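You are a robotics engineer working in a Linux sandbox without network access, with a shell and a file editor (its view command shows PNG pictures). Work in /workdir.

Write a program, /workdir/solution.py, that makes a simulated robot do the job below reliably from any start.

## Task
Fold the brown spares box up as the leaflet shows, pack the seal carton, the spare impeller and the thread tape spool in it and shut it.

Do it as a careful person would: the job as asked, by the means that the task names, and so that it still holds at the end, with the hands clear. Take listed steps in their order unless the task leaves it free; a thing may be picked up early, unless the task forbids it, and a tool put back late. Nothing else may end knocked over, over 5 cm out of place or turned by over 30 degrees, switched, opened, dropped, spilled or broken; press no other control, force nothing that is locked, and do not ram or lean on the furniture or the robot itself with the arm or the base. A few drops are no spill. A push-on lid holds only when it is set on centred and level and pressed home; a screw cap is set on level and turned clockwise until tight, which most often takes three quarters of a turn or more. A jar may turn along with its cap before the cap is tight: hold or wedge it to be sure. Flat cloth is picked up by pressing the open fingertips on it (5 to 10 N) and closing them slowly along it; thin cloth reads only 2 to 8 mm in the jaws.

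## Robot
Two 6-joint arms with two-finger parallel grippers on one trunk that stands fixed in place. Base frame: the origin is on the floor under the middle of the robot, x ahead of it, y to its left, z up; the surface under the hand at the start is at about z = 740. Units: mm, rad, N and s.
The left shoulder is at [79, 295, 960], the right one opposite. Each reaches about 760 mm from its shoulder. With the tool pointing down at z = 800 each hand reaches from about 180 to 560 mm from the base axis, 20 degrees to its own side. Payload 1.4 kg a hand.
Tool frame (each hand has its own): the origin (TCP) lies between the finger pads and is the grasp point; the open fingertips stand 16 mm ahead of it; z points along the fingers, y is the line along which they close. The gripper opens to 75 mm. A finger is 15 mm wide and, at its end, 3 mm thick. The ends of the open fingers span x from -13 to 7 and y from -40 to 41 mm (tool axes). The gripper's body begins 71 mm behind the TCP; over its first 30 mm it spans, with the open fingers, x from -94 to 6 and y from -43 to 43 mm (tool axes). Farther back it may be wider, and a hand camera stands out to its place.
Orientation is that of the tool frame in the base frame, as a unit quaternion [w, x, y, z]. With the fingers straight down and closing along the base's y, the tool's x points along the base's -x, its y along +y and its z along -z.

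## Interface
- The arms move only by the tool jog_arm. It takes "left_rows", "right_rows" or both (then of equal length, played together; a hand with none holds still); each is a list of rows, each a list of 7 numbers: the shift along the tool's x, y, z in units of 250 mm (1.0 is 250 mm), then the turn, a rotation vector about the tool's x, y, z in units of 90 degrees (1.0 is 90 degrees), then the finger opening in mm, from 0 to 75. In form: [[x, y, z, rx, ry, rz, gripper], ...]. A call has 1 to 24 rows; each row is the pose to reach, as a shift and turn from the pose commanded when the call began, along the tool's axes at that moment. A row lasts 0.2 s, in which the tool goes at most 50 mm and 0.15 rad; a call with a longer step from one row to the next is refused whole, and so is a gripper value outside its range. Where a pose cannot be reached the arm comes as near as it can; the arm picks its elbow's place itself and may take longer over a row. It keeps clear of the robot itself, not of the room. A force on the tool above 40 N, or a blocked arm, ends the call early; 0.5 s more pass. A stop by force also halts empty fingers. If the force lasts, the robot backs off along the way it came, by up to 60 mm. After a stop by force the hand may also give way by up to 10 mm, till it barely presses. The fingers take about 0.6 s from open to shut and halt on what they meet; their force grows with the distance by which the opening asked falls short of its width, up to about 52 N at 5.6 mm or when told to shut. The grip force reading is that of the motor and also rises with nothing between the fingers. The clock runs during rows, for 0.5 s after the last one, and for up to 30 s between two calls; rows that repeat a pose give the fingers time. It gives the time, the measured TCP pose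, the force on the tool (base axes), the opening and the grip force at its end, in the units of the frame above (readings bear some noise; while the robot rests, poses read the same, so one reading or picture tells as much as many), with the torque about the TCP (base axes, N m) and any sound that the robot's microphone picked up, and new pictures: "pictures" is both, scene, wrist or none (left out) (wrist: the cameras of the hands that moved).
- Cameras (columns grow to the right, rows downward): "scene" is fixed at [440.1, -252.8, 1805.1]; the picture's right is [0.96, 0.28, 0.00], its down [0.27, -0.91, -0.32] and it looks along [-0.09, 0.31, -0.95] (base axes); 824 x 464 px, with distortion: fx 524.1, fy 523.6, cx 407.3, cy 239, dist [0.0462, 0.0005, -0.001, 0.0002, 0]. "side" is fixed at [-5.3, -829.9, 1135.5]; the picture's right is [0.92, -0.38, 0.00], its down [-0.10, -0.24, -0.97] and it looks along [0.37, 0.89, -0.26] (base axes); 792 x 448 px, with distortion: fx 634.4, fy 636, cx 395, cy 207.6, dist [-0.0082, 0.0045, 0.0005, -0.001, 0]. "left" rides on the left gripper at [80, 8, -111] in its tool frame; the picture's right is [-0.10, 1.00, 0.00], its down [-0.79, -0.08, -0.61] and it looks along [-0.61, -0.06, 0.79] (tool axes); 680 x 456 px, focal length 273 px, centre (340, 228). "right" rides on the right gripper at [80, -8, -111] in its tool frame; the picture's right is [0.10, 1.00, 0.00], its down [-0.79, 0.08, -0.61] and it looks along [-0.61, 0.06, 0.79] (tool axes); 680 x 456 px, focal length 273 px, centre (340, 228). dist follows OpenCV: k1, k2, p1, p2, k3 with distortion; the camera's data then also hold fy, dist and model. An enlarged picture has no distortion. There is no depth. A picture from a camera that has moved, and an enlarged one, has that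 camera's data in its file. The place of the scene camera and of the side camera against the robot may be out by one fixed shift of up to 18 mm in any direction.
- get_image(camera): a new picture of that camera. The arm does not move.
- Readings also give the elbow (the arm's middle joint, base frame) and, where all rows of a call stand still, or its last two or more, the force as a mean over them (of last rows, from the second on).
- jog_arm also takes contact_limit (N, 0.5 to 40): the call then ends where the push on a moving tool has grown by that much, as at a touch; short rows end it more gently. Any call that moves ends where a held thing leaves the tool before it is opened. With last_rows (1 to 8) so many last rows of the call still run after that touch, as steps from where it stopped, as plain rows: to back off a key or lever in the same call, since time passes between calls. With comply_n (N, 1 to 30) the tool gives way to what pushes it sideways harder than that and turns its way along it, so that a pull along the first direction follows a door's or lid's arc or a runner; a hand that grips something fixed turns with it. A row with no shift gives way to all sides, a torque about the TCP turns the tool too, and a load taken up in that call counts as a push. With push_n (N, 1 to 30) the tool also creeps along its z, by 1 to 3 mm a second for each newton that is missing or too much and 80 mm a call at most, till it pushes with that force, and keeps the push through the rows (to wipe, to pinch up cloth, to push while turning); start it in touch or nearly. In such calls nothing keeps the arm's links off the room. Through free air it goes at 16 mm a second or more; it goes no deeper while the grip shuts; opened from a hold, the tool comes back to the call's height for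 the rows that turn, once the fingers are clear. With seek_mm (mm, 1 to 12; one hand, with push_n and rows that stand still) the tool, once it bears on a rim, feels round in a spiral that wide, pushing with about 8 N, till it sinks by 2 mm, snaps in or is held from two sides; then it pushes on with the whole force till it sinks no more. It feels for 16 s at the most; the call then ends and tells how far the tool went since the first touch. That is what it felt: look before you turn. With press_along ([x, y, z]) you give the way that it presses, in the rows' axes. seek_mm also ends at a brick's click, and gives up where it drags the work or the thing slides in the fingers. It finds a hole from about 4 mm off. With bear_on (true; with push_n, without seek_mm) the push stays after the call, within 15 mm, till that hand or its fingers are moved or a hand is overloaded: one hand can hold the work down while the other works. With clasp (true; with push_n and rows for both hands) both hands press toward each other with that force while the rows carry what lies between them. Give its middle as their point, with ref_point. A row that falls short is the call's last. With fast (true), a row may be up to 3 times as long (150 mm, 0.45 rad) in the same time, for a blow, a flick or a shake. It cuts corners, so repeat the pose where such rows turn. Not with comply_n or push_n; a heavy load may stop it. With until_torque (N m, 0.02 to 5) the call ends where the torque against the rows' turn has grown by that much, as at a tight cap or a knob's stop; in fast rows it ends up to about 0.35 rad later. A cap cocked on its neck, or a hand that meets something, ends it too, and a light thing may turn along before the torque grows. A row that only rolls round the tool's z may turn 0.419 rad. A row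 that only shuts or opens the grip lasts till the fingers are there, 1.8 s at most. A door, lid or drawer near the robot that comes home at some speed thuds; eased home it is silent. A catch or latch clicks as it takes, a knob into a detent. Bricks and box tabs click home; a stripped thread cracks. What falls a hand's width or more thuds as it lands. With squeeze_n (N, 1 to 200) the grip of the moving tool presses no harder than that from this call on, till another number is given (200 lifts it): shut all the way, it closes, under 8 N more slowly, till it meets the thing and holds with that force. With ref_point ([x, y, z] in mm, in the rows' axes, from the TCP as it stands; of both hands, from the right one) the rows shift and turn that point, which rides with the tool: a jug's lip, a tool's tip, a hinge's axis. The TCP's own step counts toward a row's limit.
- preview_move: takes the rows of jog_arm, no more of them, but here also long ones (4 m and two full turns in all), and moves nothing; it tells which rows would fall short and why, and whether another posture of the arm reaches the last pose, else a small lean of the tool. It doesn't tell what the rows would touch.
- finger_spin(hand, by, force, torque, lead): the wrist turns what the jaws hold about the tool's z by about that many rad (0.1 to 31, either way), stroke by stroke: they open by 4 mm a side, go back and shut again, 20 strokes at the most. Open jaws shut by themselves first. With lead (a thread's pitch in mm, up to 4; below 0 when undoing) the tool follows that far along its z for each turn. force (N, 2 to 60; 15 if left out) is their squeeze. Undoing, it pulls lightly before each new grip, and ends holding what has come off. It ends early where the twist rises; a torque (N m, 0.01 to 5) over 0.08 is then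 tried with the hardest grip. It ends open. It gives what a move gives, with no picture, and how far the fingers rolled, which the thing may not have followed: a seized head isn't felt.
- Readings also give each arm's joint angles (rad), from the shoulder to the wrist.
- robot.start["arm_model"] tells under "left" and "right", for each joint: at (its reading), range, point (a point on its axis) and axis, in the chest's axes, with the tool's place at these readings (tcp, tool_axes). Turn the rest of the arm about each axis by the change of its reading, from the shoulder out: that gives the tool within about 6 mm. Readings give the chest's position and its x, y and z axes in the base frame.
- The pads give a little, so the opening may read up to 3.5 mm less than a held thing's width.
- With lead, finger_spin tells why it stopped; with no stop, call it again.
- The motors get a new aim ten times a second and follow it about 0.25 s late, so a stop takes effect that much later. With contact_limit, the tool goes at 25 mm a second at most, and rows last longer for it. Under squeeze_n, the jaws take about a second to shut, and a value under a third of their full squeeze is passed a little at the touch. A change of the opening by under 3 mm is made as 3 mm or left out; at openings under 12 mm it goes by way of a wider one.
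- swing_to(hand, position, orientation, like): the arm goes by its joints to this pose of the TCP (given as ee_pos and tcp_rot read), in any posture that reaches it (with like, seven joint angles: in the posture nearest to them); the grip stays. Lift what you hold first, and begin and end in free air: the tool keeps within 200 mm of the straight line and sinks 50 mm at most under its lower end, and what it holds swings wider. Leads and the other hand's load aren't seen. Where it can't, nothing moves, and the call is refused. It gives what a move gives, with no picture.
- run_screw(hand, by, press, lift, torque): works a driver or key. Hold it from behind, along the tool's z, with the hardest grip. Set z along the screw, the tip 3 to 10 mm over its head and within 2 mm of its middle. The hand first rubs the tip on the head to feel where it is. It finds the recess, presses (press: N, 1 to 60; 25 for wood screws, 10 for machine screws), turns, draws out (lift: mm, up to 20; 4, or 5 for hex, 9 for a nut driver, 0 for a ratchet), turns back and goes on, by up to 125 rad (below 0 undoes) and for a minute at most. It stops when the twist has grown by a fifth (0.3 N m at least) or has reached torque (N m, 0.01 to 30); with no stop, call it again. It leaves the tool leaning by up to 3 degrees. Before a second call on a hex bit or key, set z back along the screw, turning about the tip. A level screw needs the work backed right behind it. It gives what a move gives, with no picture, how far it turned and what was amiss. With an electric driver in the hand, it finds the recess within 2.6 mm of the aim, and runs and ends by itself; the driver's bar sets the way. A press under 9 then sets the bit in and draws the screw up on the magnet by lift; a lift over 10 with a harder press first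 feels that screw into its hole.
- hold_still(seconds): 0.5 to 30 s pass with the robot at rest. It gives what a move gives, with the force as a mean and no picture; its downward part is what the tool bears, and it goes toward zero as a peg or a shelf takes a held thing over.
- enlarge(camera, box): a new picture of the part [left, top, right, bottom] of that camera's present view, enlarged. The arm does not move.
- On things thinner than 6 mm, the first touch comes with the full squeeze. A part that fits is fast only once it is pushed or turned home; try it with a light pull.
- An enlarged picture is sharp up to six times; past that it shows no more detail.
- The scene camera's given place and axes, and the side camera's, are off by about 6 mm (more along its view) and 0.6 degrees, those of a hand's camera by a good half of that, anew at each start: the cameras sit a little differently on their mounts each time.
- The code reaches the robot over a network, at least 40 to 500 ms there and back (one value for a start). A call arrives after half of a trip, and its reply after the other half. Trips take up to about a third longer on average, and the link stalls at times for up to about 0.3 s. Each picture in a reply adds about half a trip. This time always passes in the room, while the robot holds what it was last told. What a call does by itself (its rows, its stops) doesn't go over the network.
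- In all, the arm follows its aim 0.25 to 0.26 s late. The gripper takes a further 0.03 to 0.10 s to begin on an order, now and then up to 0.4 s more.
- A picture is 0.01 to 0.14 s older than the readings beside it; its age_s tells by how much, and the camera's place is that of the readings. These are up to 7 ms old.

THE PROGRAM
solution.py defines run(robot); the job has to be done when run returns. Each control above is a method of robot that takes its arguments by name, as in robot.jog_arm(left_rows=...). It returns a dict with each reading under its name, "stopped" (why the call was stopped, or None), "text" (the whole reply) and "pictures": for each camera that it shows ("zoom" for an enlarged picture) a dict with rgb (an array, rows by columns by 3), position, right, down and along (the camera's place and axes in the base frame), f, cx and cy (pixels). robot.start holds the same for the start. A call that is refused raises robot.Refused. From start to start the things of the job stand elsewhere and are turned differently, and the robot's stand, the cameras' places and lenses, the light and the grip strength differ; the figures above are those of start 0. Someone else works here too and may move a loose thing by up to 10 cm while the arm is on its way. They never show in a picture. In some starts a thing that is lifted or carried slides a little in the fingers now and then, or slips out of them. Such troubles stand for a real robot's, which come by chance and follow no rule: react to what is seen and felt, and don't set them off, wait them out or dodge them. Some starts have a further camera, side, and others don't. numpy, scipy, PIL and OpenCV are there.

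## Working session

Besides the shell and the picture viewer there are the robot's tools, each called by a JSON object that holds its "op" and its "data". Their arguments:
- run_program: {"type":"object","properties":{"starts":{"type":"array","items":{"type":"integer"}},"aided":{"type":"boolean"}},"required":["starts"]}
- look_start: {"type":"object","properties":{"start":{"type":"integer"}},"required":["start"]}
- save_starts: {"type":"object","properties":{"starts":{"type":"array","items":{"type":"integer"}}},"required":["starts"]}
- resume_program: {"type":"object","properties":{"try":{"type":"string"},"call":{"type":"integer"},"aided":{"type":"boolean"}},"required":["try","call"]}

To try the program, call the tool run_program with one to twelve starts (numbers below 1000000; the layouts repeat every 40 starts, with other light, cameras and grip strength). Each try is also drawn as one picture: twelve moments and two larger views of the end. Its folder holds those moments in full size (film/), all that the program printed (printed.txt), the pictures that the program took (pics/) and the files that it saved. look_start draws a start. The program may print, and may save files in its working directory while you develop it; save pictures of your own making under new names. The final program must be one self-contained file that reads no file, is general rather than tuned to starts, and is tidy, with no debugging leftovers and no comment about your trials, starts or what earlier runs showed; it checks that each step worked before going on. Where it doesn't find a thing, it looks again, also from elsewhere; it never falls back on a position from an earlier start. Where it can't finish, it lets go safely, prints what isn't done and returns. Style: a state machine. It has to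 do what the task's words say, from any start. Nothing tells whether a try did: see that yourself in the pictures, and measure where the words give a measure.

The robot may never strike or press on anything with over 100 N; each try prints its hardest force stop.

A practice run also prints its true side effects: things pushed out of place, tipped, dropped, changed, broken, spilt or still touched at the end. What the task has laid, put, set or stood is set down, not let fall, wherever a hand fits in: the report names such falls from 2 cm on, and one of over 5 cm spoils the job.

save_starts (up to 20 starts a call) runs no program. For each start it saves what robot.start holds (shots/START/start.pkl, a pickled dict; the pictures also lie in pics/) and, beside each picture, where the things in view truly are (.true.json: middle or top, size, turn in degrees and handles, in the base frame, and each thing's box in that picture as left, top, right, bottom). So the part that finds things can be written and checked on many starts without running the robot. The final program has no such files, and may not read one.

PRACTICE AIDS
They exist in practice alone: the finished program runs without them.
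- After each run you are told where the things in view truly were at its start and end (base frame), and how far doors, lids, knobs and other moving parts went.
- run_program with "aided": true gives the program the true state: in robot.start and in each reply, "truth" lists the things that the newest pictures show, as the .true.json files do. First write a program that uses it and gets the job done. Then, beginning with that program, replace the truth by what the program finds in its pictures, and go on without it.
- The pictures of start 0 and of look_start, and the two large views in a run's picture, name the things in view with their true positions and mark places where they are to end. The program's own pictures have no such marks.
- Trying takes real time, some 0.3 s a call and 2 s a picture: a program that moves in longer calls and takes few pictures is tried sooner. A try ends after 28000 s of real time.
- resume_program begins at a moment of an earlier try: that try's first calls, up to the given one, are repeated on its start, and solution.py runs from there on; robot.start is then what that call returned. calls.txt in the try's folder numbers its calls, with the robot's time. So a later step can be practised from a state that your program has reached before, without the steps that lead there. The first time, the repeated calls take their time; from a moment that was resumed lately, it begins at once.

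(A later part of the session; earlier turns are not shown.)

```bash
cd /workdir; tail -c +29001 job.py | head -c 29000
```

```text
  place = np.array([*spot, np.arctan2(*(foot[:2] - spot)[::-1]) + rad(swerve - take.direction)])
                    if all(self.worth(hand, [t.pose(place), t.pose(place, self.ABOVE)], 75, trees) > 42
                           for t in (take, Take(take.direction * part.is_round, 15))):
                        self.note('aside', hand, part.name, place[:2])
                        self.pick(hand, part, take)
                        self.set_down(hand, part, take, place)
                        return True
        return False

    def pull(self, part):
        """Draws a part that lies too far off nearer under the shut fingertips."""
        rig, hand = self.rig, self.scout.nearer_hand(part.points(part.place).mean(0))
        trees, home = self.trees(hand, part), unit([*rig.arms[hand].chain.foot[:2] - part.place[:2], 0])

        def poses(R):
            tip = np.array([*part.place[:2], BENCH + part.height]) + (15 if part.height < 20 else 4) * home
            return [(tip + 35 * Z + 20 * home, R), (tip, R), (tip + 80 * home, R), (tip + 80 * home + 50 * Z, R)]

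        turns = [upright(home, lean) @ turn(Z, rad(roll)) for lean in (48, 54, 60) for roll in (-90, -65, 65, 90)]
        worth = [self.worth(hand, poses(R), 0, trees) for R in turns]
        if not max(worth):
            raise Trouble(f'the {part.name} is out of reach')
        R = turns[np.argmax(worth)]
        rig.park(other(hand))
        rig.travel(hand, *poses(R)[0], 75)
        self.confirm(hand, part)
        _, on, nearer, off = (tip for tip, _ in poses(R))
        rig.move(hand, dict(tip=on + 14 * Z, grip=0, rows=5))
        rig.settle(hand, 2)
        rig.move(hand, dict(tip=on - 1.5 * Z, step=3), dict(force=-4 * Z, rows=2), dict(tip=nearer, force=1.5 * home - 4 * Z, step=6),
                 dict(force=0 * Z, rows=2), dict(tip=off, step=10), dict(grip=75, rows=3))
        self.note(' pulled', part.name, hand=hand, truth=True)
        self.scout.put_down(part, None)
        self.scout.spot_parts(rig.glance(hand))

    def clear_away(self):
        """Moves aside that part which lies most in the way; False if there is none left."""
        loose = [part for part in self.scout.parts if part.place is not None and part.spot is None and not part.moved_aside]
        for part in sorted(loose, key=lambda part: np.linalg.norm(part.place[:2] - (400, 50))):
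            part.moved_aside = True
            if self.move_aside(part):
                return True
        return False


class Folder:
    """The steps that are done on the box."""

    def __init__(self, rig, scout):
        self.rig, self.belief, self.scout, self.planner = rig, rig.belief, scout, Planner(rig, scout)
        self.carrier = Carrier(rig, scout, self.planner)
        self.outcomes = ()

    def note(self, *args, **options):
        pass

    def leg(self, pose, **options):
        R, t = self.belief.box()
        return dict(tip=R @ pose[0] + t, R=R @ pose[1], **options)

    def approach(self, hand, pose, grip):
        """Goes to a pose by the box and looks at it from there."""
        self.rig.travel(hand, **self.leg(pose), grip=grip)
        before = self.belief.x[Belief.BOX].copy()
        self.check(hand)
        if np.linalg.norm(self.planner.change(before, self.belief.x[Belief.BOX]) * Planner.LEVER) > 22:
            raise Trouble('the box has been moved')

    def check(self, hand, guesses=({},)):
        found = self.belief.explain(self.rig.glance(hand), guesses)
        if not found:
            raise Trouble('the box does not look as expected')
        return found

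    def has_card(self, hand):
        return 1 < self.rig.arms[hand].gap < 5

    def prepare(self, ways, holding=()):
        """Chooses how to do a step, having first slid the box to where it can be done."""
        planner, self.outcomes = self.planner, ()
        ways, holding = planner.clear_of_box(ways), planner.clear_of_box(holding)
        if not ways:
            raise Trouble('the box leaves the hand no room')
        planner.pair(ways, holding)
        for count in range(10):
            self.scout.spot_parts(self.rig.overview())
            planner.map_room()
            choice = planner.at(self.belief.x[Belief.BOX], ways, holding, .07 if count else .12)
            if choice:
                self.note('plan', choice[0], choice[1].label, choice[2] and choice[2].label)
                self.rig.park(other(choice[0]))
                self.outcomes = choice[1].outcomes
                return choice
            route = planner.station(ways, holding, .22) or planner.station(ways, holding, .14)
            if not route and self.carrier.clear_away():
                continue
            route = route or planner.station(ways, holding, .09)
            if not route:
                break
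            self.slide(*planner.carrier(route))
        raise Trouble('there is no place at which the hands reach the box')

    def slide(self, goal, hand, way):
        """Slides the box over the bench: by a standing side, or under two fingertips while it is flat."""
        rig, by_side = self.rig, isinstance(way, Grasp)
        self.note('slide', hand, way.label, goal[:2], deg(goal[2]))
        self.rig.park(other(hand))
        if by_side:
            self.approach(hand, way.pose(40), way.GAP)
            way.angles = self.belief.angles()
            rig.move(hand, self.leg(way.pose(), step=10), dict(grip=0, rows=5))
            if not self.has_card(hand):
                raise Trouble('the side is not between the fingers')
        else:
            self.hold(hand, way, 5)
        rows, path = [], self.planner.path(goal)
        force = 0 * Z if by_side else 2 * unit([*(path[-1] - path[0])[:2], 0]) - 5 * Z
        for place in path[1:]:
            self.belief.x[Belief.BOX] = place
            rows += rig.line(hand, **self.leg(way.pose()), force=force)
        rig.play(hand, rows)
        if by_side:
            rig.move(hand, dict(rows=2), dict(grip=30, rows=4), self.leg(way.pose(45)), dict(grip=75, rows=2))
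        else:
            rig.move(hand, dict(rows=2), dict(force=-2 * Z, rows=4))
            self.let_go(hand, way)
        self.measure(hand)

    def hold(self, hand, way, press=12):
        self.approach(hand, way.pose(30), way.GAP)
        self.rig.move(hand, self.leg(way.pose(6)), self.leg(way.pose(-2), step=3))
        self.rig.move(hand, self.leg(way.pose(), force=-press * Z))

    def let_go(self, hand, way):
        self.rig.move(hand, dict(force=0 * Z), self.leg(way.pose(30)))

    def measure(self, hand, spread=8, otherwise=(), **expected):
        """Looks how far the creases stand after a step that may also have nudged the box."""
        self.belief.expect(spread, **expected)
        self.belief.box_nudged()
        found = self.check(hand, [{}, *otherwise])
        self.note(' seen', {n: f'{self.belief.angles()[n]:.0f}+-{self.belief.spread(n):.1f}' for n in expected}, f'fit {found:.2f}', truth=True)

    def pinch(self, hand, way):
        """Lifts the edge of a flat panel so that it stays off the bench."""
        rig, arm, width, tilt = self.rig, self.rig.arms[hand], way.width, -4
        middle = width + 5 - 37.5

        def tilting_moment():
            moment = arm.moment - np.cross(TIP * arm.pose[1][:, 2] / 1000, arm.felt)
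            return -moment @ self.belief.box()[0] @ way.axis

        def rolled(tilt, gap):
            pose = way.pose(middle - gap / 2, 3, tilt, -gap / 2)
            return self.leg(pose, force=-7 / max(np.hypot(*pose[1][:2, 2]), .44) * Z, point=-way.outer * gap / 2 * Y)

        self.approach(hand, way.pose(middle, 30, tilt), 75)
        rig.move(hand, self.leg(way.pose(middle, 8, tilt)), self.leg(way.pose(middle, -1.5, tilt), step=3))
        rig.move(hand, self.leg(way.pose(middle, 1, tilt), force=-16 * Z))
        for count in range(16):     # until both fingertips bear
            outer_bears = tilting_moment() <= -.3
            if count and not outer_bears:
                break
            tilt += .5 if outer_bears else -2
            rig.move(hand, self.leg(way.pose(middle, 1, tilt), rows=2))
        if tilting_moment() > .1:
            tilt -= .5
            rig.move(hand, self.leg(way.pose(middle, 1, tilt), rows=2))
        rig.move(hand, dict(grip=width + 14, force=-10 * Z, rows=2))
        rig.move(hand, dict(grip=width + 9, rows=2))
        rig.move(hand, dict(grip=width - 8, rows=8), squeeze_n=14)
        gap, gaps, level = arm.gap, [arm.gap], tilt
        for goal in (20, 32, Pinch.TILT):
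            rig.move(hand, *[rolled(t, gap) for t in between(tilt, goal, 4)])
            tilt = goal
            gaps.append(arm.gap)
            if arm.gap < width - 7:
                break
        else:
            self.rig.dwell(6)
        self.note('pinched', level, count, gaps, truth=True)
        rig.move(hand, *[rolled(t, gap) for t in between(tilt, 20, 5)])
        arm.grip = arm.gap
        rig.move(hand, dict(grip=75, force=0 * Z, rows=3), self.leg(way.pose(middle - gap / 2, 25, 15, -37)),
                 self.leg(way.pose(5, 45, 5, -37)), squeeze_n=200)
        self.measure(hand, **{way.name: 18})

    def swing(self, hand, way):
        """Takes a lifted panel by its faces and bends it so far that it stays nearly upright."""
        rig, tilt = self.rig, way.TILT
        angle = self.belief.angles()[way.name]
        edge_x, edge_w = way.width * cos(angle), way.width * sin(angle)
        depth = min((edge_w - 5) / cos(tilt), 20)
        top = way.top if depth > 10 else 75       # a shallow hold only serves to raise the edge further
        x, w, radius = edge_x + depth * sin(tilt), edge_w - depth * cos(tilt), way.width - depth

        def outer_tip(x, w, **options):
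            return self.leg(way.pose(x, w, tilt, 16), **options)

        self.approach(hand, way.pose(x + 22, edge_w + 20, tilt, 16), 32)
        rig.move(hand, outer_tip(x + 10, w + 4, step=8), outer_tip(x + 6, w, step=4))
        rig.settle(hand, 1.5)
        rig.move(hand, outer_tip(x - 1, w, step=3))
        rig.settle(hand)
        rig.move(hand, dict(grip=0, rows=5), squeeze_n=10)
        rig.move(hand, self.leg(way.polar(radius - 1, 90 + tilt), step=4), dict(rows=2), squeeze_n=200)
        angle, held = 90 + tilt, self.has_card(hand)
        if held:
            rig.move(hand, *[self.leg(way.polar(radius, a), force=-np.interp(a, [100, 130], [3, 6]) * Z)
                             for a in between(angle, top, 4)])
            self.rig.dwell(12 if top > 120 else 5)
            self.note(' held', depth, hand=hand, truth=True)
            angle = max(springs_back_to(top), 90 + tilt)
            rig.move(hand, *[self.leg(way.polar(radius, a), force=0 * Z) for a in between(top, angle, 4)])
        rig.move(hand, dict(grip=24, rows=4), self.leg(way.polar(way.width + 15, angle)), self.leg(way.viewing(), grip=75))
        if held and way.name in 'LR' and top == way.FULL:      # the ears have rubbed on the walls beside them
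            self.belief.expect(4, **{way.name + ear: -11 for ear in 'FB'})
        self.measure(hand, 6, [{way.name: a} for a in (20, 40, 62)], **{way.name: springs_back_to(top) if held else 20})

    def lift_edge(self, hand, way):
        for _ in range(5):
            if way.width * sin(self.belief.angles()[way.name]) > 12.5:
                return
            self.pinch(hand, way)
        raise Trouble(f'the edge of panel {way.name} does not come up')

    def stand(self, names):
        """Stands up whichever of these panels is handiest; the first side may only be raised enough to turn the box by."""
        angles, tops = self.belief.angles(), [Swing.FULL] + [Swing.PART] * (not self.planner.standing_sides())
        hand, way, _ = self.prepare([(Swing if angles[name] > 17 else Stand)(name, side, lean, top) for name in names
                                     for side in (1, -1) for lean in (-12, 0, 12, 25, 35)
                                     for top in ([Swing.FLAP] if name == 'flap' else tops)])
        self.lift_edge(hand, way)
        self.swing(hand, way)

    def lift_inner_wall(self):
        hand, way, _ = self.prepare([Pinch('I', side, lean) for side in (1, -1) for lean in (-12, 0, 12, 25, 35)])
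        self.lift_edge(hand, way)

    def turn_an_ear(self, names):
        angles = self.belief.angles()
        spots = [('lid', 150), ('lid', 205)] + ([('F', -85), ('I', -150)] if angles['I'] < 5 else [('B', 100)])
        hand, way, hold = self.prepare([EarTurn(name, angles, flip, lean) for name in names for flip in (1, -1)
                                        for lean in (-12, 0, 12)], holds(*spots))
        self.rig.park(hand)
        self.hold(other(hand), hold)
        self.turn_ear(hand, way)
        self.let_go(other(hand), hold)

    def turn_ear(self, hand, way):
        rig, side = self.rig, way.name[0]
        self.approach(hand, way.first(40), 62)
        way.angles = self.belief.angles()
        start, rest = way.start(), springs_back_to(way.TOP)
        rig.move(hand, self.leg(way.first(), step=10), dict(grip=0, rows=7))
        rig.move(hand, self.leg(way.at(start), rows=2), *[self.leg(way.at(a)) for a in between(start, way.TOP, 5)])
        self.rig.dwell(12)
        self.note(' turned', hand=hand, truth=True)
        rig.move(hand, *[self.leg(way.at(a)) for a in between(way.TOP, rest, 5)])
        rig.move(hand, dict(grip=24, rows=4), self.leg(way.at(rest, 40)), dict(grip=75, rows=2))
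        self.measure(hand, 3, **{way.name: rest, side: way.SIDE})

    def push_along(self, hand, way, path):
        rig = self.rig
        rig.move(hand, self.leg(way.at(*path[0, :4], 12)[0], step=8), self.leg(way.at(*path[0, :4])[0], step=4))
        inward = self.belief.box()[0] @ Y
        for a, b in zip(path, path[1:]):
            rig.move(hand, *[self.leg(way.at(*k[:4])[0], grip=k[3], force=k[4] * inward - k[5] * Z, point=-way.outer * k[3] / 2 * Y)
                             for k in np.linspace(a, b, 6)[1:]])
            self.note(' roll', b, self.belief.box()[0].T @ (rig.tip(hand)[0] - self.leg(way.at(*b[:4])[0])['tip']), hand=hand, truth=True)

    def raise_wall(self, hand, way):
        rig, path = self.rig, way.RISE.copy()
        self.approach(hand, way.at(0, 45, *path[0, 2:4], 25)[0], 0)
        path[0, 1] = self.belief.angles()['T'] + self.belief.angles()['I']
        self.push_along(hand, way, path)
        self.rig.dwell(6)
        rig.move(hand, self.leg(way.at(65, 30, -15, 0)[0], force=0 * Z, step=8), self.leg(way.at(50, 22, -15, 0, 15)[0], step=8),
                 self.leg(way.deep(52, 22, 80)), dict(grip=75, rows=2))
        self.belief.expect(1.5, T=2)
        self.measure(hand, F=50, I=22)

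    def break_top(self, hand, way):
        rig, angles = self.rig, self.belief.angles()
        wall, top = angles['F'], angles['T'] + .88 * angles['I']
        self.approach(hand, way.deep(wall, top, 80), 40)
        rig.move(hand, self.leg(way.deep(wall, top), step=10), dict(grip=0, rows=6))
        self.note(' deep', self.belief.box()[0].T @ (rig.tip(hand)[0] - self.leg(way.deep(wall, top))['tip']), hand=hand, truth=True)
        for a, b in ((0, .33), (.33, .66), (.66, 1)):
            legs = []
            for s in between(a, b, .05):
                w, t = wall + s * (way.LOW - wall), top + s * (way.TOP - top)
                legs.append(self.leg(way.deep(w, t), force=min(2 + 10 * s, 6) * self.belief.box()[0] @ (sin(w) * way.out - cos(w) * Z)))
            rig.move(hand, *legs)
            self.note(' top', w, t, self.belief.box()[0].T @ (rig.tip(hand)[0] - legs[-1]['tip']), hand=hand, truth=True)
        self.rig.dwell(10)
        self.note(' top', hand=hand, truth=True)
        rig.move(hand, self.leg(way.deep(25, 60), force=0 * Z, step=3), dict(grip=36, rows=4), self.leg(way.deep(25, 62, 80)), dict(grip=75, rows=2))
        self.measure(hand, F=28, T=55, I=12)

    def tuck(self, hand, way):
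        """Rolls the inner wall over and squeezes it against the front wall until its tabs click into their slots."""
        rig, path, angles = self.rig, way.TUCK.copy(), self.belief.angles()
        path = path[max(np.searchsorted(path[:, 0], min(angles['F'], 70) + 8) - 1, 0):]
        path[0, :2], path[0, 4:] = (angles['F'], angles['T'] + angles['I']), 0
        self.approach(hand, way.at(*path[0, :4], 30)[0], path[0, 3])
        clicks = rig.clicks
        self.push_along(hand, way, path)
        rig.move(hand, self.leg(way.pose(2.5, 7, 0, 18), grip=36, step=3), dict(force=0 * Z, rows=2))
        self.note(' down', hand=hand, truth=True)
        for gap in (12, 8, 4):
            rig.move(hand, self.leg(way.pose(2.5, 7, 0, max(gap, 8) / 2), grip=gap, rows=10 if gap > 8 else 4))
            self.note(' clamp', gap, hand=hand, truth=True)
            if rig.clicks > clicks + 1:
                break
        locked = rig.clicks > clicks
        rig.move(hand, self.leg(way.pose(-3.5, 9, 0), grip=40 if locked else 75, rows=5), self.leg(way.pose(-3.5, 80, 0), step=10), dict(grip=75, rows=2))
        self.measure(hand, 1 if locked else 8, way.outcomes[-4:], **way.LOCKED)

    def roll(self):
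        hand, way, hold = self.prepare([Roll(side, lean) for side in (1, -1) for lean in (0, 10)], holds(('B', 100), ('lid', 150)))
        self.rig.park(hand)
        self.hold(other(hand), hold)
        if self.belief.angles()['T'] < 35 and self.belief.angles()['F'] < 40:
            self.raise_wall(hand, way)
        if self.belief.angles()['T'] < 35 and self.belief.angles()['F'] > 35:
            self.break_top(hand, way)
        if self.belief.angles()['T'] > 35:
            self.tuck(hand, way)
        self.let_go(other(hand), hold)

    def grasp_wall(self, hand, way):
        self.approach(hand, way.pose(45), way.GAP)
        self.rig.move(hand, self.leg(way.pose(), step=10), dict(grip=0, rows=5))
        if not 6 < self.rig.arms[hand].gap < 14:
            raise Trouble('the front wall is not between the fingers')
        self.rig.move(hand, self.leg(way.pose(), force=-5 * Z))

    def release_wall(self, hand, way):
        self.rig.move(hand, dict(force=0 * Z), dict(grip=26, rows=4), self.leg(way.pose(32), step=12))

    def lift_lid(self):
        rig, angles = self.rig, self.belief.angles()
        hand, way, hold = self.prepare([Lift(name, angles, flip, lean) for name in ('LW', 'RW') for flip in (1, -1)
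                                        for lean in (-35, -20, 0, 20, 35)], wall_grasps())
        self.rig.park(hand)
        self.grasp_wall(other(hand), hold)
        self.approach(hand, way.pose(40), way.GAP)
        way.angles, rest = self.belief.angles(), springs_back_to(way.TOP)
        rig.move(hand, self.leg(way.pose(), step=10), dict(grip=0, rows=5))
        if not self.has_card(hand):
            raise Trouble('the wing is not between the fingers')
        rig.move(hand, *[self.leg(way.pose(B=a, lid=0)) for a in between(way.angles['B'], way.TOP, 4)])
        self.rig.dwell(10)
        self.note(' lifted', hand=hand, truth=True)
        rig.move(hand, *[self.leg(way.pose(B=a, lid=0)) for a in between(way.TOP, rest, 4)])
        rig.move(hand, dict(grip=24, rows=4), self.leg(way.pose(40, B=rest)), dict(grip=75, rows=2))
        self.release_wall(other(hand), hold)
        self.measure(hand, B=rest, lid=0)

    def push_lid(self, hand, way, path):
        """Gives how far the fingertips end from where they should, in the box frame."""
        Rb = self.belief.box()[0]
        for a, b in zip(path, path[1:]):
            steps = np.linspace(a, b, int(np.abs(np.subtract(b, a) / [5, 5, 5, 7]).max()) + 2)[1:]
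            self.rig.move(hand, *[self.leg(way.at(*k), grip=k[3], force=1.2 * Rb @ turn(X, rad(k[0] + k[1]))[:, 2], point=way.rear * k[3] / 2 * Y)
                                  for k in steps])
            self.note(' lid', b, Rb.T @ (self.rig.tip(hand)[0] - self.leg(way.at(*b))['tip']), hand=hand, truth=True)
        return Rb.T @ (self.rig.tip(hand)[0] - self.leg(way.at(*path[-1]))['tip'])

    def push_lid_upright(self):
        """One hand holds the front wall while the other pushes the back wall and the lid up against the ears."""
        rig, angles = self.rig, self.belief.angles()
        hand, way, hold = self.prepare([Shut(angles, side, lean, u) for side in (1, -1) for u in (-25, 0, 25) for lean in (-12, 0, 12, 25)], wall_grasps())
        rig.park(hand)
        self.grasp_wall(other(hand), hold)
        self.approach(hand, way.at(*way.start, 70), 75)
        angles = self.belief.angles()
        start = np.array([angles['B'], angles['lid'], -35, 75])
        rig.move(hand, self.leg(way.at(*start - [3, 0, 0, 0]), step=10))
        self.push_lid(hand, way, [start, *way.RAISE[1:]])
        rig.dwell(5)
        return hand, way, hold

    def raise_back_wall(self):
        hand, way, hold = self.push_lid_upright()
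        rest = (44, 0, -35, 75)
        self.push_lid(hand, way, [*way.RAISE[:0:-1], rest])
        self.rig.move(hand, self.leg(way.at(*rest, 70), force=0 * Z, step=10))
        self.release_wall(other(hand), hold)
        self.measure(hand, B=48, lid=0)

    def pack(self, part):
        rig, scout, carrier = self.rig, self.scout, self.carrier

        def takes(hand, lean):
            return carrier.takes(hand, part, part.place, [lean], carrier.trees(hand, part))

        others = cKDTree(np.vstack([[0, 0, 1e3]] + [p.points(p.spot) - BENCH * Z for p in scout.parts if p.spot is not None]))
        hands = {lean: [hand for hand in HANDS if takes(hand, lean)] for lean in (0, 15, 24)}
        ways = [Put(part, direction, lean, hands[lean], others) for lean in hands if hands[lean]
                for direction in range(0, 360, 15 if part.is_round else 180)]
        ways = [way for way in ways if way.fits]
        if not ways:
            return carrier.move_aside(part) or carrier.pull(part)
        hand, way, _ = self.prepare(ways)
        place, take = part.place, next(iter(takes(hand, way.take.lean)), None)
        if take is None:
            return None
        carrier.pick(hand, part, take)
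        try:
            self.approach(hand, way.pose(way.ABOVE), 0)
        except Trouble:
            carrier.set_down(hand, part, take, place)
            raise
        carrier.still_holds(hand, part)
        rig.move(hand, self.leg(way.pose(way.ABOVE - 6)), self.leg(way.pose(30), step=8))
        rig.settle(hand)
        rig.move(hand, self.leg(way.pose(8), step=6), self.leg(way.pose(-1), step=3))
        self.note(' put', way.spot, hand=hand, truth=True)
        carrier.release(hand, way.gap, way.ABOVE)
        rig.move(hand, dict(grip=75, rows=2))
        part.spot = way.spot
        if part not in scout.spot_parts(rig.glance(hand)):
            scout.put_down(part, None)
        self.note(' packed', part.spot)

    def shut(self):
        rig = self.rig
        hand, way, hold = self.push_lid_upright()
        self.push_lid(hand, way, way.CLOSE[:4])
        self.release_wall(other(hand), hold)
        rig.park(other(hand))
        if self.push_lid(hand, way, way.CLOSE[3:6])[2] > 6:
            self.push_lid(hand, way, way.CLOSE[5:2:-1])
            raise Trouble('the flap does not go in')
        if self.push_lid(hand, way, way.CLOSE[5:])[2] > 8:
            raise Trouble('the lid does not go down')
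        rig.move(hand, self.leg(way.at(*way.CLOSE[-1]), force=-8 * Z))
        rig.dwell(15)
        rig.move(hand, dict(force=0 * Z, rows=3), self.leg(way.at(*way.CLOSE[-1], 12), step=2), self.leg(way.at(*way.CLOSE[-1], 70), grip=75, step=6))
        self.measure(hand, 3, way.outcomes[-2:-1], **way.SHUT)


# ---------------------------------------------------------------- the state machine

class State(Enum):
    SURVEY = 'finding the blank and the parts'
    SIDES = 'standing the sides up'
    BACK_EARS = 'turning the back ears in'
    FRONT_EARS = 'turning the front ears in'
    FRONT_WALL = 'rolling the front wall over the ears'
    WINGS = 'folding the wings and the flap'
    BACK_WALL = 'raising the back wall'
    PACK = 'packing the parts'
    SHUT = 'shutting the lid'
    RECOVER = 'letting go and looking anew'
    DONE = 'done'


class Job:
    """Each state checks whether its step is done and passes on, or else has a go at it and stays."""

    GOES = 14       # in any one state

    def __init__(self, robot):
        self.rig = Rig(robot)
        self.belief, self.scout = self.rig.belief, Scout(self.rig)
        self.folder = Folder(self.rig, self.scout)
        self.state = self.interrupted = State.SURVEY
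        self.goes = Counter()

    def run(self):
        while self.state is not State.DONE:
            self.goes[self.state] += 1
            if self.goes[self.state] > self.GOES * (2 if self.state is State.RECOVER else 1):
                return self.give_up()
            try:
                self.state = getattr(self, self.state.name.lower())()
            except (Trouble, self.rig.robot.Refused) as trouble:
                print(f'While {self.state.value}: {trouble}.')
                if self.state is not State.RECOVER:
                    self.interrupted = self.state
                self.state = State.RECOVER
        print('The box is folded, packed and shut.')

    def short_of(self, **angles):
        return [name for name, angle in angles.items() if self.belief.angles()[name] < angle]

    def survey(self):
        self.scout.survey()
        return State.SIDES

    def sides(self):
        names = self.short_of(L=83, R=83)
        if not names:
            return State.BACK_EARS
        self.folder.stand(names)
        return State.SIDES

    def back_ears(self):
        names = self.short_of(LB=76, RB=76)
        if not names:
            return State.FRONT_EARS
        self.folder.turn_an_ear(names)
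        return State.BACK_EARS

    def front_ears(self):
        names = self.short_of(LF=76, RF=76)
        if not names:
            return State.FRONT_WALL
        if len(names) == 2 and self.short_of(I=14):     # later the ears would be in the hand's way
            self.folder.lift_inner_wall()
        else:
            self.folder.turn_an_ear(names)
        return State.FRONT_EARS

    def front_wall(self):
        if not self.short_of(F=84, T=70, I=85):
            self.belief.expect(.5, **Roll.LOCKED, L=89.7, R=89.7, LF=89.6, RF=89.6)
            return State.WINGS
        self.folder.roll()
        return State.FRONT_WALL

    def wings(self):
        names = self.short_of(LW=82, RW=82, flap=62)
        if not names:
            return State.BACK_WALL
        self.folder.stand(names)
        return State.WINGS

    def back_wall(self):
        if self.short_of(B=14):
            self.folder.lift_lid()
        elif self.short_of(B=36):
            self.folder.raise_back_wall()
        else:
            return State.PACK
        return State.BACK_WALL

    def pack(self):
        for part in self.scout.parts:
            self.scout.locate(part)
            if part.spot is None:
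                self.folder.pack(part)
                return State.PACK
        return State.SHUT

    def shut(self):
        if any(part.spot is None for part in self.scout.parts):
            return State.PACK
        if self.short_of(B=83, lid=86):
            self.folder.shut()
            return State.SHUT
        for hand in HANDS:
            self.rig.park(hand)
        return State.DONE

    def let_go(self):
        last = self.rig.last_moved
        for hand in (last, other(last)):
            self.rig.back_off(hand)
        for hand in (last, other(last)):
            self.rig.park(hand)

    def recover(self):
        self.let_go()
        if self.interrupted is not State.SURVEY:
            guesses = [{}, *self.folder.outcomes]
            self.belief.box_nudged()
            self.belief.explain(self.rig.overview(), guesses, 1)
            hand = self.scout.nearer_hand(self.belief.box()[1])
            if not (self.scout.inspect_box(hand, guesses) or self.scout.inspect_box(other(hand), guesses)):
                raise Trouble('the box is not to be made out')
        return self.interrupted

    def give_up(self):
        with suppress(Trouble, self.rig.robot.Refused):
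            self.let_go()
        steps = list(State)[:-2]
        first = steps.index(self.interrupted if self.state is State.RECOVER else self.state)
        print('Not done:', '; '.join(state.value for state in steps[first:]))


def run(robot):
    Job(robot).run()
```

```bash
cd /workdir; tail -c +58001 job.py; cat jd.py dev.py dry.py
```

```text
import sys; sys.path.insert(0,'/workdir')
from dev import *
import job,time
from job import *
def hook(J,d):
    def note(*a,hand=None,truth=False):
        t=' '.join(str(round(x,2) if isinstance(x,float) else x) for x in a)
        d.say(t,hand) if truth and d.aided else print(t)
    Folder.note=Carrier.note=staticmethod(note)
def start(robot,name=None,aided=True,dump=True):
    """name: pickle file of a saved Job"""
    DUMP[0]=dump and type(robot).__name__!='Fake'
    if name is None: J=Job(Count(robot)); extra=None
    else:
        J,n,extra=pickle.load(open(name if '/' in name else glob.glob(f'/workdir/runs/{name[:3]}_start{name.split("_")[1]}/s{name.split("_")[2]}.pkl')[0],'rb')); J.rig.robot=Count(robot,n)
        if type(robot).__name__=='Fake':
            for h,a in J.rig.arms.items(): robot.cmd[h]=a.command; robot.q[h]=a.q; robot.g[h]=a.gap
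    d=Dev(J.rig,aided and 'truth' in robot.start); hook(J,d)
    if extra: d.ang={**extra[0],**d.ang}; d.th={**extra[1],**d.th}; d.said=extra[2]
    def save():
        r=J.rig; rob=r.robot; r.robot=None; r.reply={k:v for k,v in r.reply.items() if k!='pictures'}; p=J.folder.planner; keep=p.field,p.things; p.field=p.things=p.grid=None
        pickle.dump((J,rob.n,(d.ang,d.th,d.said)),open(f's{rob.n}.pkl','wb')); r.robot=rob; p.field,p.things=keep
    for st in State:
        def wrap(fn,st=st):
            def g(self):
                b=self.belief.x[Belief.BOX]; print(f'== {st.name} call {self.rig.robot.n} t={self.rig.reply["time"]:.0f} box ({b[0]:.0f},{b[1]:.0f},{deg(b[2]):.0f})')
                if DUMP[0]: self.goes[st]-=1; save(); self.goes[st]+=1
                if STOP[0] and STOP[0](self): raise Halt
                return fn(self)
            g.orig=fn; return g
        k=st.name.lower()
        if hasattr(Job,k): fn=getattr(Job,k); setattr(Job,k,wrap(getattr(fn,'orig',fn)))
    d.save=save
    return J,d
STOP=[None]
class Halt(Exception): pass
def go(J):
    try: J.run()
    except Halt: print('halted')
from core import *
import pickle,glob
np.set_printoptions(precision=1,suppress=True,linewidth=200)
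SH={'left side':'L','right side':'R','front wall':'F','wall top':'T','inner wall':'I','back wall':'B','lid':'lid','lid flap':'flap','left front ear':'LF','right front ear':'RF','left back ear':'LB','right back ear':'RB','left lid wing':'LW','right lid wing':'RW'}
def things(r):
    t=r['truth']; t=t['things'] if isinstance(t,dict) else t
    return {x['name']:x for x in t}
class Dev:
    """truth helpers"""
    def __init__(s,rig,aided=True): s.rig=rig; s.ang={}; s.said={}; s.n=0; s.th={}; s.cams={}; s.aided=aided
    def upd(s):
        for cam in('scene','side'):
            try: r=s.rig.robot.get_image(camera=cam)
            except Exception: continue
            s.cams[cam]=r['pictures'][cam]; d=things(r); s.th.update(d)
            for n,x in d.items():
                if 'now' in x and n[17:] in SH: s.ang[SH[n[17:]]]=round(x['now'],1)
    def loc(s,p): Rb,tb=s.rig.belief.box(); return Rb.T@(p-tb)
    def say(s,t,h=None,pic=None):
        s.upd(); Rb,tb=s.rig.belief.box()
        for n in('seal carton','spare impeller','thread tape spool'):
            if n in s.th and n in t: x=s.th[n]; t+=f" true {x['centre']} yaw {x['yaw']} tilt {x['tilt']} inbox {s.loc(np.array(x['centre']))}"
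        ch={k:v for k,v in s.ang.items() if abs(v-s.said.get(k,0))>.9}; s.said.update(ch); b=s.th['brown spares box']; Rb=s.rig.belief.box()[0]
        a=s.rig.arms.get(h); snd=[l for l in s.rig.reply['text'].split('\n') if 'sound' in l or 'heard' in l]
        print(t,ch,[int(x) for x in b['centre'][:2]],b['yaw'],*(['tilt',b['tilt'],b['centre'][2]] if b['tilt'] else []),*([f"{s.loc(s.rig.tip(h)[0])} F{Rb.T@a.felt} g{a.gap}/{a.squeeze}"] if h else []),*([f'hold {s.rig.arms[other(h)].felt[2]}'] if h and s.rig.arms[other(h)].force.any() else []))
        if pic: s.pic(*pic)
    def pic(s,at=(0,0,30),half=130,cam='side'):
        Rb,tb=s.rig.belief.box(); P=s.cams[cam]; d=Rb@np.array(at,float)+tb-P['position']; z=d@P['along']; u=P['cx']+P['f']*(d@P['right'])/z; v=P['cy']+P['f']*(d@P['down'])/z
        w=half*P['f']/z; H,W=P['rgb'].shape[:2]; hh=w*H/W; u=np.clip(u,w,W-w); v=np.clip(v,hh,H-hh)
        r=s.rig.robot.enlarge(camera=cam,box=[int(u-w),int(v-hh),int(u+w),int(v+hh)]); cv2.imwrite(f'e{s.n:02d}_{cam}.png',r['pictures']['zoom']['rgb'][...,::-1]); s.n+=1
    def fit(s,v=None):
        v=v or s.rig.last_view; im=np.clip(v.rgb[...,::-1]*(110/v.rgb.mean())**.7,0,255).astype('u1'); im[v.hidden>0]//=2
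        if hasattr(v,'fit'):
            for u,g in zip(*v.fit[1:]): cv2.circle(im,tuple(u.round().astype(int).tolist()),1,(0,255,255) if g else (0,0,255),-1)
        cv2.imwrite(f'e{s.n:02d}_fit.png',im); s.n+=1
    def seed(s):
        b=s.th['brown spares box']; B=s.rig.belief; B.renew(B.BOX,[*b['centre'][:2],rad(b['yaw'])],[2,2,.01]); B.expect(.5,**s.ang)
        for n in('seal carton','spare impeller','thread tape spool'):
            if n in s.th: s.rig.obstacles[n]=shell([-28,-28,-12],[28,28,12])+s.th[n]['centre']
    def leaflet(s,c,yaw): P=shell([-210,-96,-133],[210,96,133],8); P=np.array([(x,-96+192*t,-133+266*t) for x in range(-210,211,14) for t in np.linspace(0,1,24)]); s.rig.obstacles['leaflet']=P@turn(Z,rad(yaw)).T+c
    def save(s,name):
        r=s.rig; print('SAVE',name,'call',r.robot.n); rob=r.robot; r.robot=None; lv=r.__dict__.pop('last_view',None); rp=r.reply; r.reply={k:v for k,v in rp.items() if k!='pictures'}
        pickle.dump((r,rob.n,s.ang,s.th,s.said),open(f'/workdir/state/{name}.pkl','wb')); r.robot=rob; r.last_view=lv
class Count:
    def __init__(s,robot,n=0): s.robot=robot; s.n=n; s.start=robot.start; s.Refused=robot.Refused
    def __getattr__(s,k):
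        f=getattr(s.robot,k)
        def g(**kw):
            s.n+=1; r=f(**kw)
            odd=[l for l in r.get('text','').split('\n') if l and not l.startswith(('left_','right_','chest','time','left joints','right joints'))] if k not in('get_image','enlarge') and type(s.robot).__name__!='Fake' else []
            if odd: print('  #',s.n,' | '.join(odd)[:260])
            return r
        return g
_see=Belief.see_box; _n=[0]
def see_box(self,view,*a,**k):
    before=pickle.dumps(self); f=_see(self,view,*a,**k)
    if DUMP[0] and getattr(view,'dumped',0)==0:
        view.dumped=1; v=object.__new__(View); v.__dict__={k:x for k,x in view.__dict__.items() if k not in('brown','red','light','blue','card','fit')}
        if f<.9: pickle.dump((before,v,f),open(f'look{_n[0]:03d}{"" if f else "X"}.pkl','wb')); print(f'  (look{_n[0]:03d} {view.camera} {f:.2f})')
        _n[0]+=1
    return f
DUMP=[False]; Belief.see_box=see_box
def load_look(fn):
    b,v,f=pickle.load(open(fn,'rb')); w=View(dict(rgb=v.rgb,right=v.axes[0],down=v.axes[1],along=v.axes[2],position=v.place,f=1,cx=0,cy=0),v.camera); w.__dict__.update(v.__dict__); remask(w); return pickle.loads(b),w,f
def draw(v):
    im=np.clip(v.rgb[...,::-1]*(110/v.rgb.mean())**.7,0,255).astype('u1'); im[v.hidden>0]//=2
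    if hasattr(v,'fit'):
        for u,g in zip(*v.fit[1:]): cv2.circle(im,tuple(u.round().astype(int).tolist()),1,(0,255,255) if g else (0,0,255),-1)
    return im

def remask(v,gap=None):
    pass

_settle=Rig.settle
def settle(self,hand,*a,**k):
    arm=self.arms[hand]; n=self.robot.n; e=lambda: self.tip(hand)[0]-arm.chain.tip(self.aim(hand))[0]
    e0=e(); _settle(self,hand,*a,**k)
    if DUMP[0] and np.linalg.norm(e())>1.6: print('  settle',e0,'->',e(),self.robot.n-n,'calls; trim',arm.trim*1e3)
Rig.settle=settle
"""python dry.py layout [v]: whole job with a fake robot (no vision, no physics)"""
import sys,pickle,json,runpy,os,io,contextlib,glob,time
from jd import *
class Fake:
    class Refused(Exception): pass
    def __init__(s,n):
        s.start=pickle.load(open(f'/workdir/shots/{n}/start.pkl','rb')); s.start['stopped']=None; s.T={}
        for fn in glob.glob(f'/workdir/shots/{n}/pics/*.true.json'): s.T.update({t['name']:t for t in json.load(open(fn))['things']})
        s.k={h:Chain(s.start,h) for h in HANDS}; s.q={h:s.k[h].q0.copy() for h in s.k}; s.cmd={h:s.k[h].links(s.q[h])[:2] for h in s.k}; s.g={h:75 for h in s.k}; s.n=0; s.least=8
    def rep(s):
        r=dict(s.start); s.n+=1; r['text']='heard: click, click'
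        for h in s.k:
            p,R=s.k[h].links(s.q[h])[:2]; r[h+'_ee_pos']=p; r[h+'_tcp_rot']=np.roll(Rotation.from_matrix(R).as_quat(),1); r[h+'_joint angles']=np.insert(s.q[h],2,0); r[h+'_finger_gap']=s.g[h]
        return r
    def jog_arm(s,**k):
        for h in s.k:
            p0,R0=s.cmd[h]; prev=np.zeros(7)
            for r in k.get(h+'_rows',[]):
                r=np.array(r)
                assert np.linalg.norm(r[:3]-prev[:3])*250<50 and np.linalg.norm(log_rot(exp_rot(r[3:6]*np.pi/2)@exp_rot(prev[3:6]*np.pi/2).T))<.15, ('step',h,r-prev)
                prev=r; s.cmd[h]=p,R=(p0+R0@r[:3]*250,R0@exp_rot(r[3:6]*np.pi/2)); q=s.k[h].solve(p+16*R[:,2],R,-.03)
                if q is None: raise Trouble(f'FAKE reach {h} {p}')
                s.q[h]=q; s.g[h]=max(r[6],s.least)
        return s.rep()
    def __getattr__(s,n): return lambda **k: s.rep()
def patch(F,n):
    Rig.glance=Rig.overview=lambda *a:None; Belief.explain=lambda *a:1; Folder.has_card=lambda *a:True; Rig.settle=lambda *a:None
    def survey(s):
        r=s.rig; b=F.T['brown spares box']; r.belief.x[Belief.BOX]=[*b['centre'][:2],rad(b['yaw'])]
        for h in HANDS: r.park(h)
        v=r.view(F.start['pictures']['scene'],'scene'); s.map_bench(v); e,L=pickle.load(open('/workdir/state/env.pkl','rb'))[n]; s.bench[:,0]=e,e+620
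        for p in s.parts: t=F.T[p.name]; s.put_down(p,np.array([*t['centre'][:2],rad(t['yaw']-90)]))
        for h in HANDS: assert s.inspect_box(h) or print('no viewpoint',h) or 1; r.park(h)
    Scout.survey=survey
    def spot(s,view):
        for p in s.parts:
            if p.spot is not None: p.place=np.zeros(3)
            if p.place is None and hasattr(p,'pulled'): s.put_down(p,p.pulled); del p.pulled
        return s.parts
    Scout.spot_parts=spot
    pick,rel,pull=getattr(Carrier,'_o',None) or (Carrier.pick,Carrier.release,Carrier.pull); Carrier._o=pick,rel,pull
    def p2(s,h,part,take): F.least=np.ptp(part.corners@heading(take.direction+90)); pick(s,h,part,take)
    def r2(s,*a): F.least=8; rel(s,*a)
    def u2(s,part): part.pulled=part.place+80*unit([*(60,-300)-part.place[:2],0]); pull(s,part)
    Carrier.pick,Carrier.release,Carrier.pull=p2,r2,u2
def one(n,verbose=False):
    F=Fake(n); patch(F,n); f=io.StringIO(); t=time.time(); log=[]
    J,d=start(F,aided=False); J.GOES=8
    def note(*a,**k):
        if a[0]=='plan': log.append(a[2][0].split()[-1][:4]+'.'+a[1][0])
        if a[0]=='slide': log.append(f'>{"S" if a[2][0]=="base" else ""}({a[3][0]:.0f},{a[3][1]:.0f},{a[4]%360:.0f})')
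        if a[0] in('aside',' pulled'): log.append(a[0].strip().upper())
        print(*a)
    Folder.note=Carrier.note=staticmethod(note); STOP[0]=lambda J:J.state is State.RECOVER
    with contextlib.redirect_stdout(sys.stdout if verbose else f): go(J)
    return f"{n} {' '.join(log)} {[l for l in f.getvalue().splitlines() if l.startswith(('While','Not','no '))]} {F.n}c {time.time()-t:.0f}s"
if __name__=='__main__':
    if 'v' in sys.argv: print(one(int(sys.argv[1]),True))
    else:
        from multiprocessing import Pool
        with Pool(2,maxtasksperchild=1) as p:
            for l in p.imap(one,map(int,sys.argv[1:])): print(l,flush=True)
```

```bash
cd /workdir; cat sv.py; cat relook.py mont.py
```

```text
from itertools import islice
from core import *

# ---------------------------------------------------------------- the bench, the leaflet and the parts

BENCH_SIZE = 620, 1192
LEAFLET = np.array([(x, 192 * t, 265 * t) for x in range(-210, 211, 14) for t in np.linspace(0, 1, 24)])


def bench_colour(view, belief):
    """Redness, blueness and brightness of the bench round the box."""
    ring = np.array([(r * np.cos(a), r * np.sin(a), 0) for r in (190, 240, 290) for a in np.arange(0, 6.28, .05)]) + belief.box()[1]
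    u, v = np.clip(view.pixels(ring, *belief.camera(view)), 0, np.array(view.red.shape[::-1]) - 1).astype(int).T
    colours = np.c_[view.red[v, u], view.blue[v, u], view.light[v, u]][(view.hidden[v, u] == 0) & (view.card[v, u] < 0)]
    greenest = np.argsort(colours[:, 0] + colours[:, 1])
    return np.median(colours[greenest[:len(greenest) // 2]], 0)


def find_bench(view, belief, colour):
    """The least and the greatest x and y of the bench's free top."""
    xs, ys = np.arange(40, 800, 4.), np.arange(-800, 960, 4.)
    ground = np.stack(np.meshgrid(xs, ys, BENCH, indexing='ij'), -1)[:, :, 0]
    alike = (np.hypot(view.red - colour[0], view.blue - colour[1]) < .065) & (abs(view.light - colour[2]) < .6)
    evidence = np.where((view.card > 0) | (view.hidden > 0), 0, 2. * alike - 1)
    evidence = map_coordinates(evidence, view.pixels(ground, *belief.camera(view)).transpose(2, 0, 1)[::-1], order=0)
    front = np.argmax(np.cumsum(evidence[xs < 450][::-1, abs(ys - 50) < 400].mean(1))[::-1])
    length, rim = BENCH_SIZE[1] // 4, -np.ones(10)
    fit = np.convolve(np.minimum(evidence[front + 8:front + 110].mean(0), .1), np.r_[2 * rim, np.ones(length), 2 * rim], 'valid')
    corner = np.array([xs[front], ys[np.argmax(fit) + len(rim)]])
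    return np.array([corner, corner + BENCH_SIZE])


def find_leaflet(view, belief, colour):
    """Points on the leaflet, which leans back from its foot."""
    evidence = np.clip((view.light - colour[2] + 3 * (view.red - colour[0]) - .27) / .1, -1, 1) * (view.card < 0)
    rim = [(x, 192 * t, 265 * t) for x in (-232, 232) for t in np.linspace(0, 1, 12)] + [(x, -20, 0) for x in range(-210, 211, 14)]
    place = view.match(evidence, LEAFLET[::7], rim, np.array([640, 150, -np.pi / 2]), (200, 360, rad(48)), (20, 5), *belief.camera(view))
    return LEAFLET @ turn(Z, place[2]).T + [*place[:2], BENCH]


def circle(radius, height):
    return [(radius * np.cos(a), radius * np.sin(a), height) for a in np.arange(20) * np.pi / 10]


class Part:
    """A thing to be packed. The jaws close along its y; its place is its x, y and yaw."""

    name, corners, slot, is_round = '', None, None, True

    def __init__(self):
        self.place, self.moved_aside = None, False
        self.spot = None        # its place in the box frame, once it is packed
        self.corners = np.array(self.corners, float)
        self.width, self.height = np.ptp(self.corners[:, 1:], axis=0)
        footprint = fill(outline_of(self.corners)[:, :2], 6)
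        self.body = np.vstack([np.insert(footprint, 2, z, axis=1) for z in np.linspace(0, self.height, 4)])

    def coloured(self, view):
        """Where a picture has this part's colours."""
        raise NotImplementedError

    def points(self, place, shape=None):
        return (self.body if shape is None else shape) @ turn(Z, place[2]).T + [*place[:2], BENCH + CARD * (self.spot is not None)]

    def find(self, view, camera, bounds):
        """The part's place in a picture, or None."""
        mask = self.coloured(view) & (view.hidden == 0)
        against = np.where(mask | (view.hidden > 0), 0, np.where(view.card > 0, .3, 1)).astype('f4')
        _, labels, stats, middles = cv2.connectedComponentsWithStats(cv2.morphologyEx(mask.astype('u1'), cv2.MORPH_CLOSE, np.ones((3, 3))))
        best = .55, None
        for label in 1 + np.flatnonzero(stats[1:, 4] > 40):
            place = np.array([*view.on_plane(middles[label], BENCH + self.height / 2, *camera)[:2], 0])
            if (place[:2] > bounds[0] - 20).all() and (place[:2] < bounds[1] + 20).all():
                best = max(best, self.fit(view, camera, (mask & (labels == label)) - against, place), key=lambda entry: entry[0])
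        return best[1]

    def fit(self, view, camera, evidence, place):
        """Lays the part's outline over a patch of its colour; gives how well they agree, and the place."""
        def outline(place):
            return cv2.convexHull(view.pixels(self.points(place, self.corners), *camera).astype('f4'))[:, 0]

        hull = outline(place)
        size = np.ptp(hull, axis=0).max()
        if not (.25 < (evidence > 0).sum() / (cv2.contourArea(hull) + 1) < 1.6 and size < 300):
            return 0, place
        scale, corner = 60 / size, hull.mean(0) - size
        patch = cv2.warpAffine(evidence, np.c_[scale * np.eye(2), -scale * corner], (120, 120))

        def inside(place):
            return cv2.fillConvexPoly(np.zeros((120, 120), 'u1'), np.round((outline(place) - corner) * scale * 16).astype('i4'), 1, shift=4) > 0

        def best_of(places):
            return max(places, key=lambda place: patch[inside(place)].sum())

        moves = np.eye(3)[:2] if self.is_round else np.diag([1, 1, .04])
        for step in (6, 4, 3, 2, 2, 1, 1, .5, .5):
            if step > 2 and not self.is_round:
                place = best_of([place + yaw * Z for yaw in rad(np.arange(-90, 90, 10))])
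            for move in moves:
                place = best_of([place + k * step * move for k in (0, -1, 1, -2, 2)])
        covered = inside(place)
        hits, misses, spilt = patch[covered].clip(0).sum(), -patch[covered].clip(None, 0).sum(), patch[~covered].clip(0).sum()
        return hits / (hits + misses + spilt + 1) * (hits > .4 * covered.sum()), place


class Carton(Part):
    name, slot, is_round = 'seal carton', (-56, 2), False
    corners = list(product((-20, 20), (-27.5, 27.5), (0, 24)))

    def coloured(self, view):
        return (view.blue > .12) & (view.blue - view.red > .24)


class Impeller(Part):
    name, slot = 'spare impeller', (-5, 28)
    corners = circle(26, 0) + circle(25, 11) + circle(7, 22)

    def coloured(self, view):
        return view.red > .42


class Spool(Part):
    name, slot = 'thread tape spool', (49, -16)
    corners = circle(27, 0) + circle(27, 18)

    def coloured(self, view):
        around = cv2.morphologyEx(view.light, cv2.MORPH_OPEN, np.ones((21, 21) if view.camera == 'scene' else (71, 71)))
        white = (view.light > np.maximum(around + .33, np.median(view.light[view.hidden == 0]) + .27)) & (abs(view.red - view.blue) < .27)
        return white | (view.red < -.33) & (view.blue < -.17)


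class Scout:
    """Finds the bench and what is on it."""

    def __init__(self, rig):
        self.rig, self.belief = rig, rig.belief
        self.bench, self.parts = None, [Impeller(), Carton(), Spool()]

    def survey(self):
        for hand in HANDS:
            self.rig.park(hand)
        view = self.rig.overview()
        self.belief.x[Belief.BOX] = 440, 100, 0
        if not self.belief.find_box(view, (220, 360, np.pi), (20, 8, 3)):
            raise Trouble('the blank is not to be seen')
        self.map_bench(view)
        for hand in HANDS:      # the hands' cameras also tell how the scene camera is off
            self.inspect_box(hand)
            self.rig.park(hand)
        self.belief.see_box(view)
        self.map_bench(view)
        for part in self.parts:
            self.locate(part)

    def map_bench(self, view):
        colour = bench_colour(view, self.belief)
        leaflet = self.rig.obstacles['leaflet'] = find_leaflet(view, self.belief, colour)
        view.hide(leaflet[::3], *self.belief.camera(view), 20)
        self.bench = find_bench(view, self.belief, colour)
        walls = shell([*self.bench[0] - 20, BENCH], [*self.bench[1] + 10, BENCH + 360], 14)
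        self.rig.obstacles['walls'] = walls[(walls[:, :2] > self.bench[1] + 9).any(1)]
        self.spot_parts(view)

    def spot_parts(self, view):
        """Notes the places of those parts that a picture shows, and gives these parts."""
        camera, (R, t), seen = self.belief.camera(view), self.belief.box(), []
        view.hide(self.rig.obstacles['leaflet'][::3], *camera, 12)
        for part in self.parts:
            place = part.find(view, camera, self.bench)
            if place is None:
                continue
            if part.place is not None:      # of the yaws that look alike, the nearest
                place[2] = part.place[2] + (not part.is_round) * ((place[2] - part.place[2] + np.pi / 2) % np.pi - np.pi / 2)
            spot = np.array([*(place[:2] - t[:2]) @ R[:2, :2], place[2] - self.belief.x[Belief.BOX][2]])
            packed = self.belief.angles()['F'] > 80 and (abs(spot[:2]) < (80, 60)).all()
            if view.camera in HANDS or not (packed and part.spot is not None and np.linalg.norm(spot[:2] - part.spot[:2]) < 12):
                self.put_down(part, place, spot if packed else None)
            seen.append(part)
        return seen

    def put_down(self, part, place, spot=None):
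        """Notes where a part lies: on the bench, in the box, or, with no place, nowhere that is known."""
        part.place, part.spot = place, spot
        self.rig.obstacles.pop(part.name, None)
        if place is not None and spot is None:
            self.rig.obstacles[part.name] = part.points(place)

    def viewpoints(self, hand, target):
        """Takes a hand to one pose after the other from which its camera sees a point of the bench."""
        chain = self.rig.arms[hand].chain
        self.rig.park(other(hand))
        for swerve, back, up in ((0, 130, 130), (40, 130, 150), (-40, 130, 150), (0, 220, 200), (0, 60, 230)):
            away = (chain.foot - target) * [1, 1, 0]
            back, away = max(back, np.linalg.norm(away) - 430), turn(Z, rad(swerve)) @ unit(away)
            tip, R = (target + back * away) * [1, 1, 0] + (BENCH + up) * Z, upright(away, np.clip((back - 130) / 8, 0, 20))
            q = chain.solve(tip, R, .05)
            if q is not None and self.rig.clearance(hand, q, 75, self.rig.surroundings(hand)) > 30:
                self.rig.travel(hand, tip, R, 75)
                yield self.rig.glance(hand)

    def nearer_hand(self, point):
        return min(HANDS, key=lambda hand: np.linalg.norm(self.rig.arms[hand].chain.foot - point))

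    def inspect_box(self, hand, guesses=({},)):
        R, t = self.belief.box()
        return any(self.belief.explain(view, guesses, 1) > .8 for view in self.viewpoints(hand, t + 30 * R[:, 1]))

    def locate(self, part):
        """Searches the bench and the box for a part whose place is not known."""
        if part.place is not None:
            return
        for hand in HANDS:
            self.rig.park(hand)
        if part in self.spot_parts(self.rig.overview()):
            return
        targets = [self.belief.box()[1]] + [np.array([*self.bench[0] + (x, y), BENCH]) for y in (160, 420, 700, 980) for x in (130, 380)]
        for count, target in product((1, 3), targets):
            if any(part in self.spot_parts(view) for view in islice(self.viewpoints(self.nearer_hand(target), target), count)):
                return
        raise Trouble(f'the {part.name} is not to be seen')
import sys,glob; from dev import *
ims=[]
for fn in sys.argv[1:]:
    B,v,f=load_look(fn); x=B.x.copy(); g=B.see_box(v); print(fn[-12:],round(f,2),round(g,2),hasattr(v,'fit') and (len(v.fit[2]),round(v.fit[2].mean(),2)),(B.x-x)[42:45]*[1,1,57.3],{k:round(a) for k,a in B.angles().items() if abs(a)>1}); ims.append(cv2.resize(draw(v),(680,456)))
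ims=ims[:6]; ims+=[0*ims[0]]*(len(ims)%2); cv2.imwrite('m.png',np.vstack([np.hstack(ims[i:i+2]) for i in range(0,len(ims),2)]))
import sys,glob,cv2,numpy as np
d=sorted(glob.glob('runs/*'))[-1] if sys.argv[1]=='-' else glob.glob('runs/'+sys.argv[1]+'*')[0]
cols=int(sys.argv[2]); W=1560//cols; ims=[]
for pat in sys.argv[3:]:
    for f in sorted(glob.glob(d+'/'+pat+'.png')):
        i=cv2.imread(f); i=cv2.resize(i,(W,int(W*.57)),interpolation=cv2.INTER_AREA)
        i=np.clip(i*(110/max(60,i.mean()))**.7,0,255).astype('u1')
        cv2.putText(i,f.split('/')[-1][:-4],(3,14),0,.5,(0,255,255)); ims.append(i)
while len(ims)%cols: ims.append(0*ims[0])
cv2.imwrite('m.png',np.vstack([np.hstack(ims[i:i+cols]) for i in range(0,len(ims),cols)]))
```

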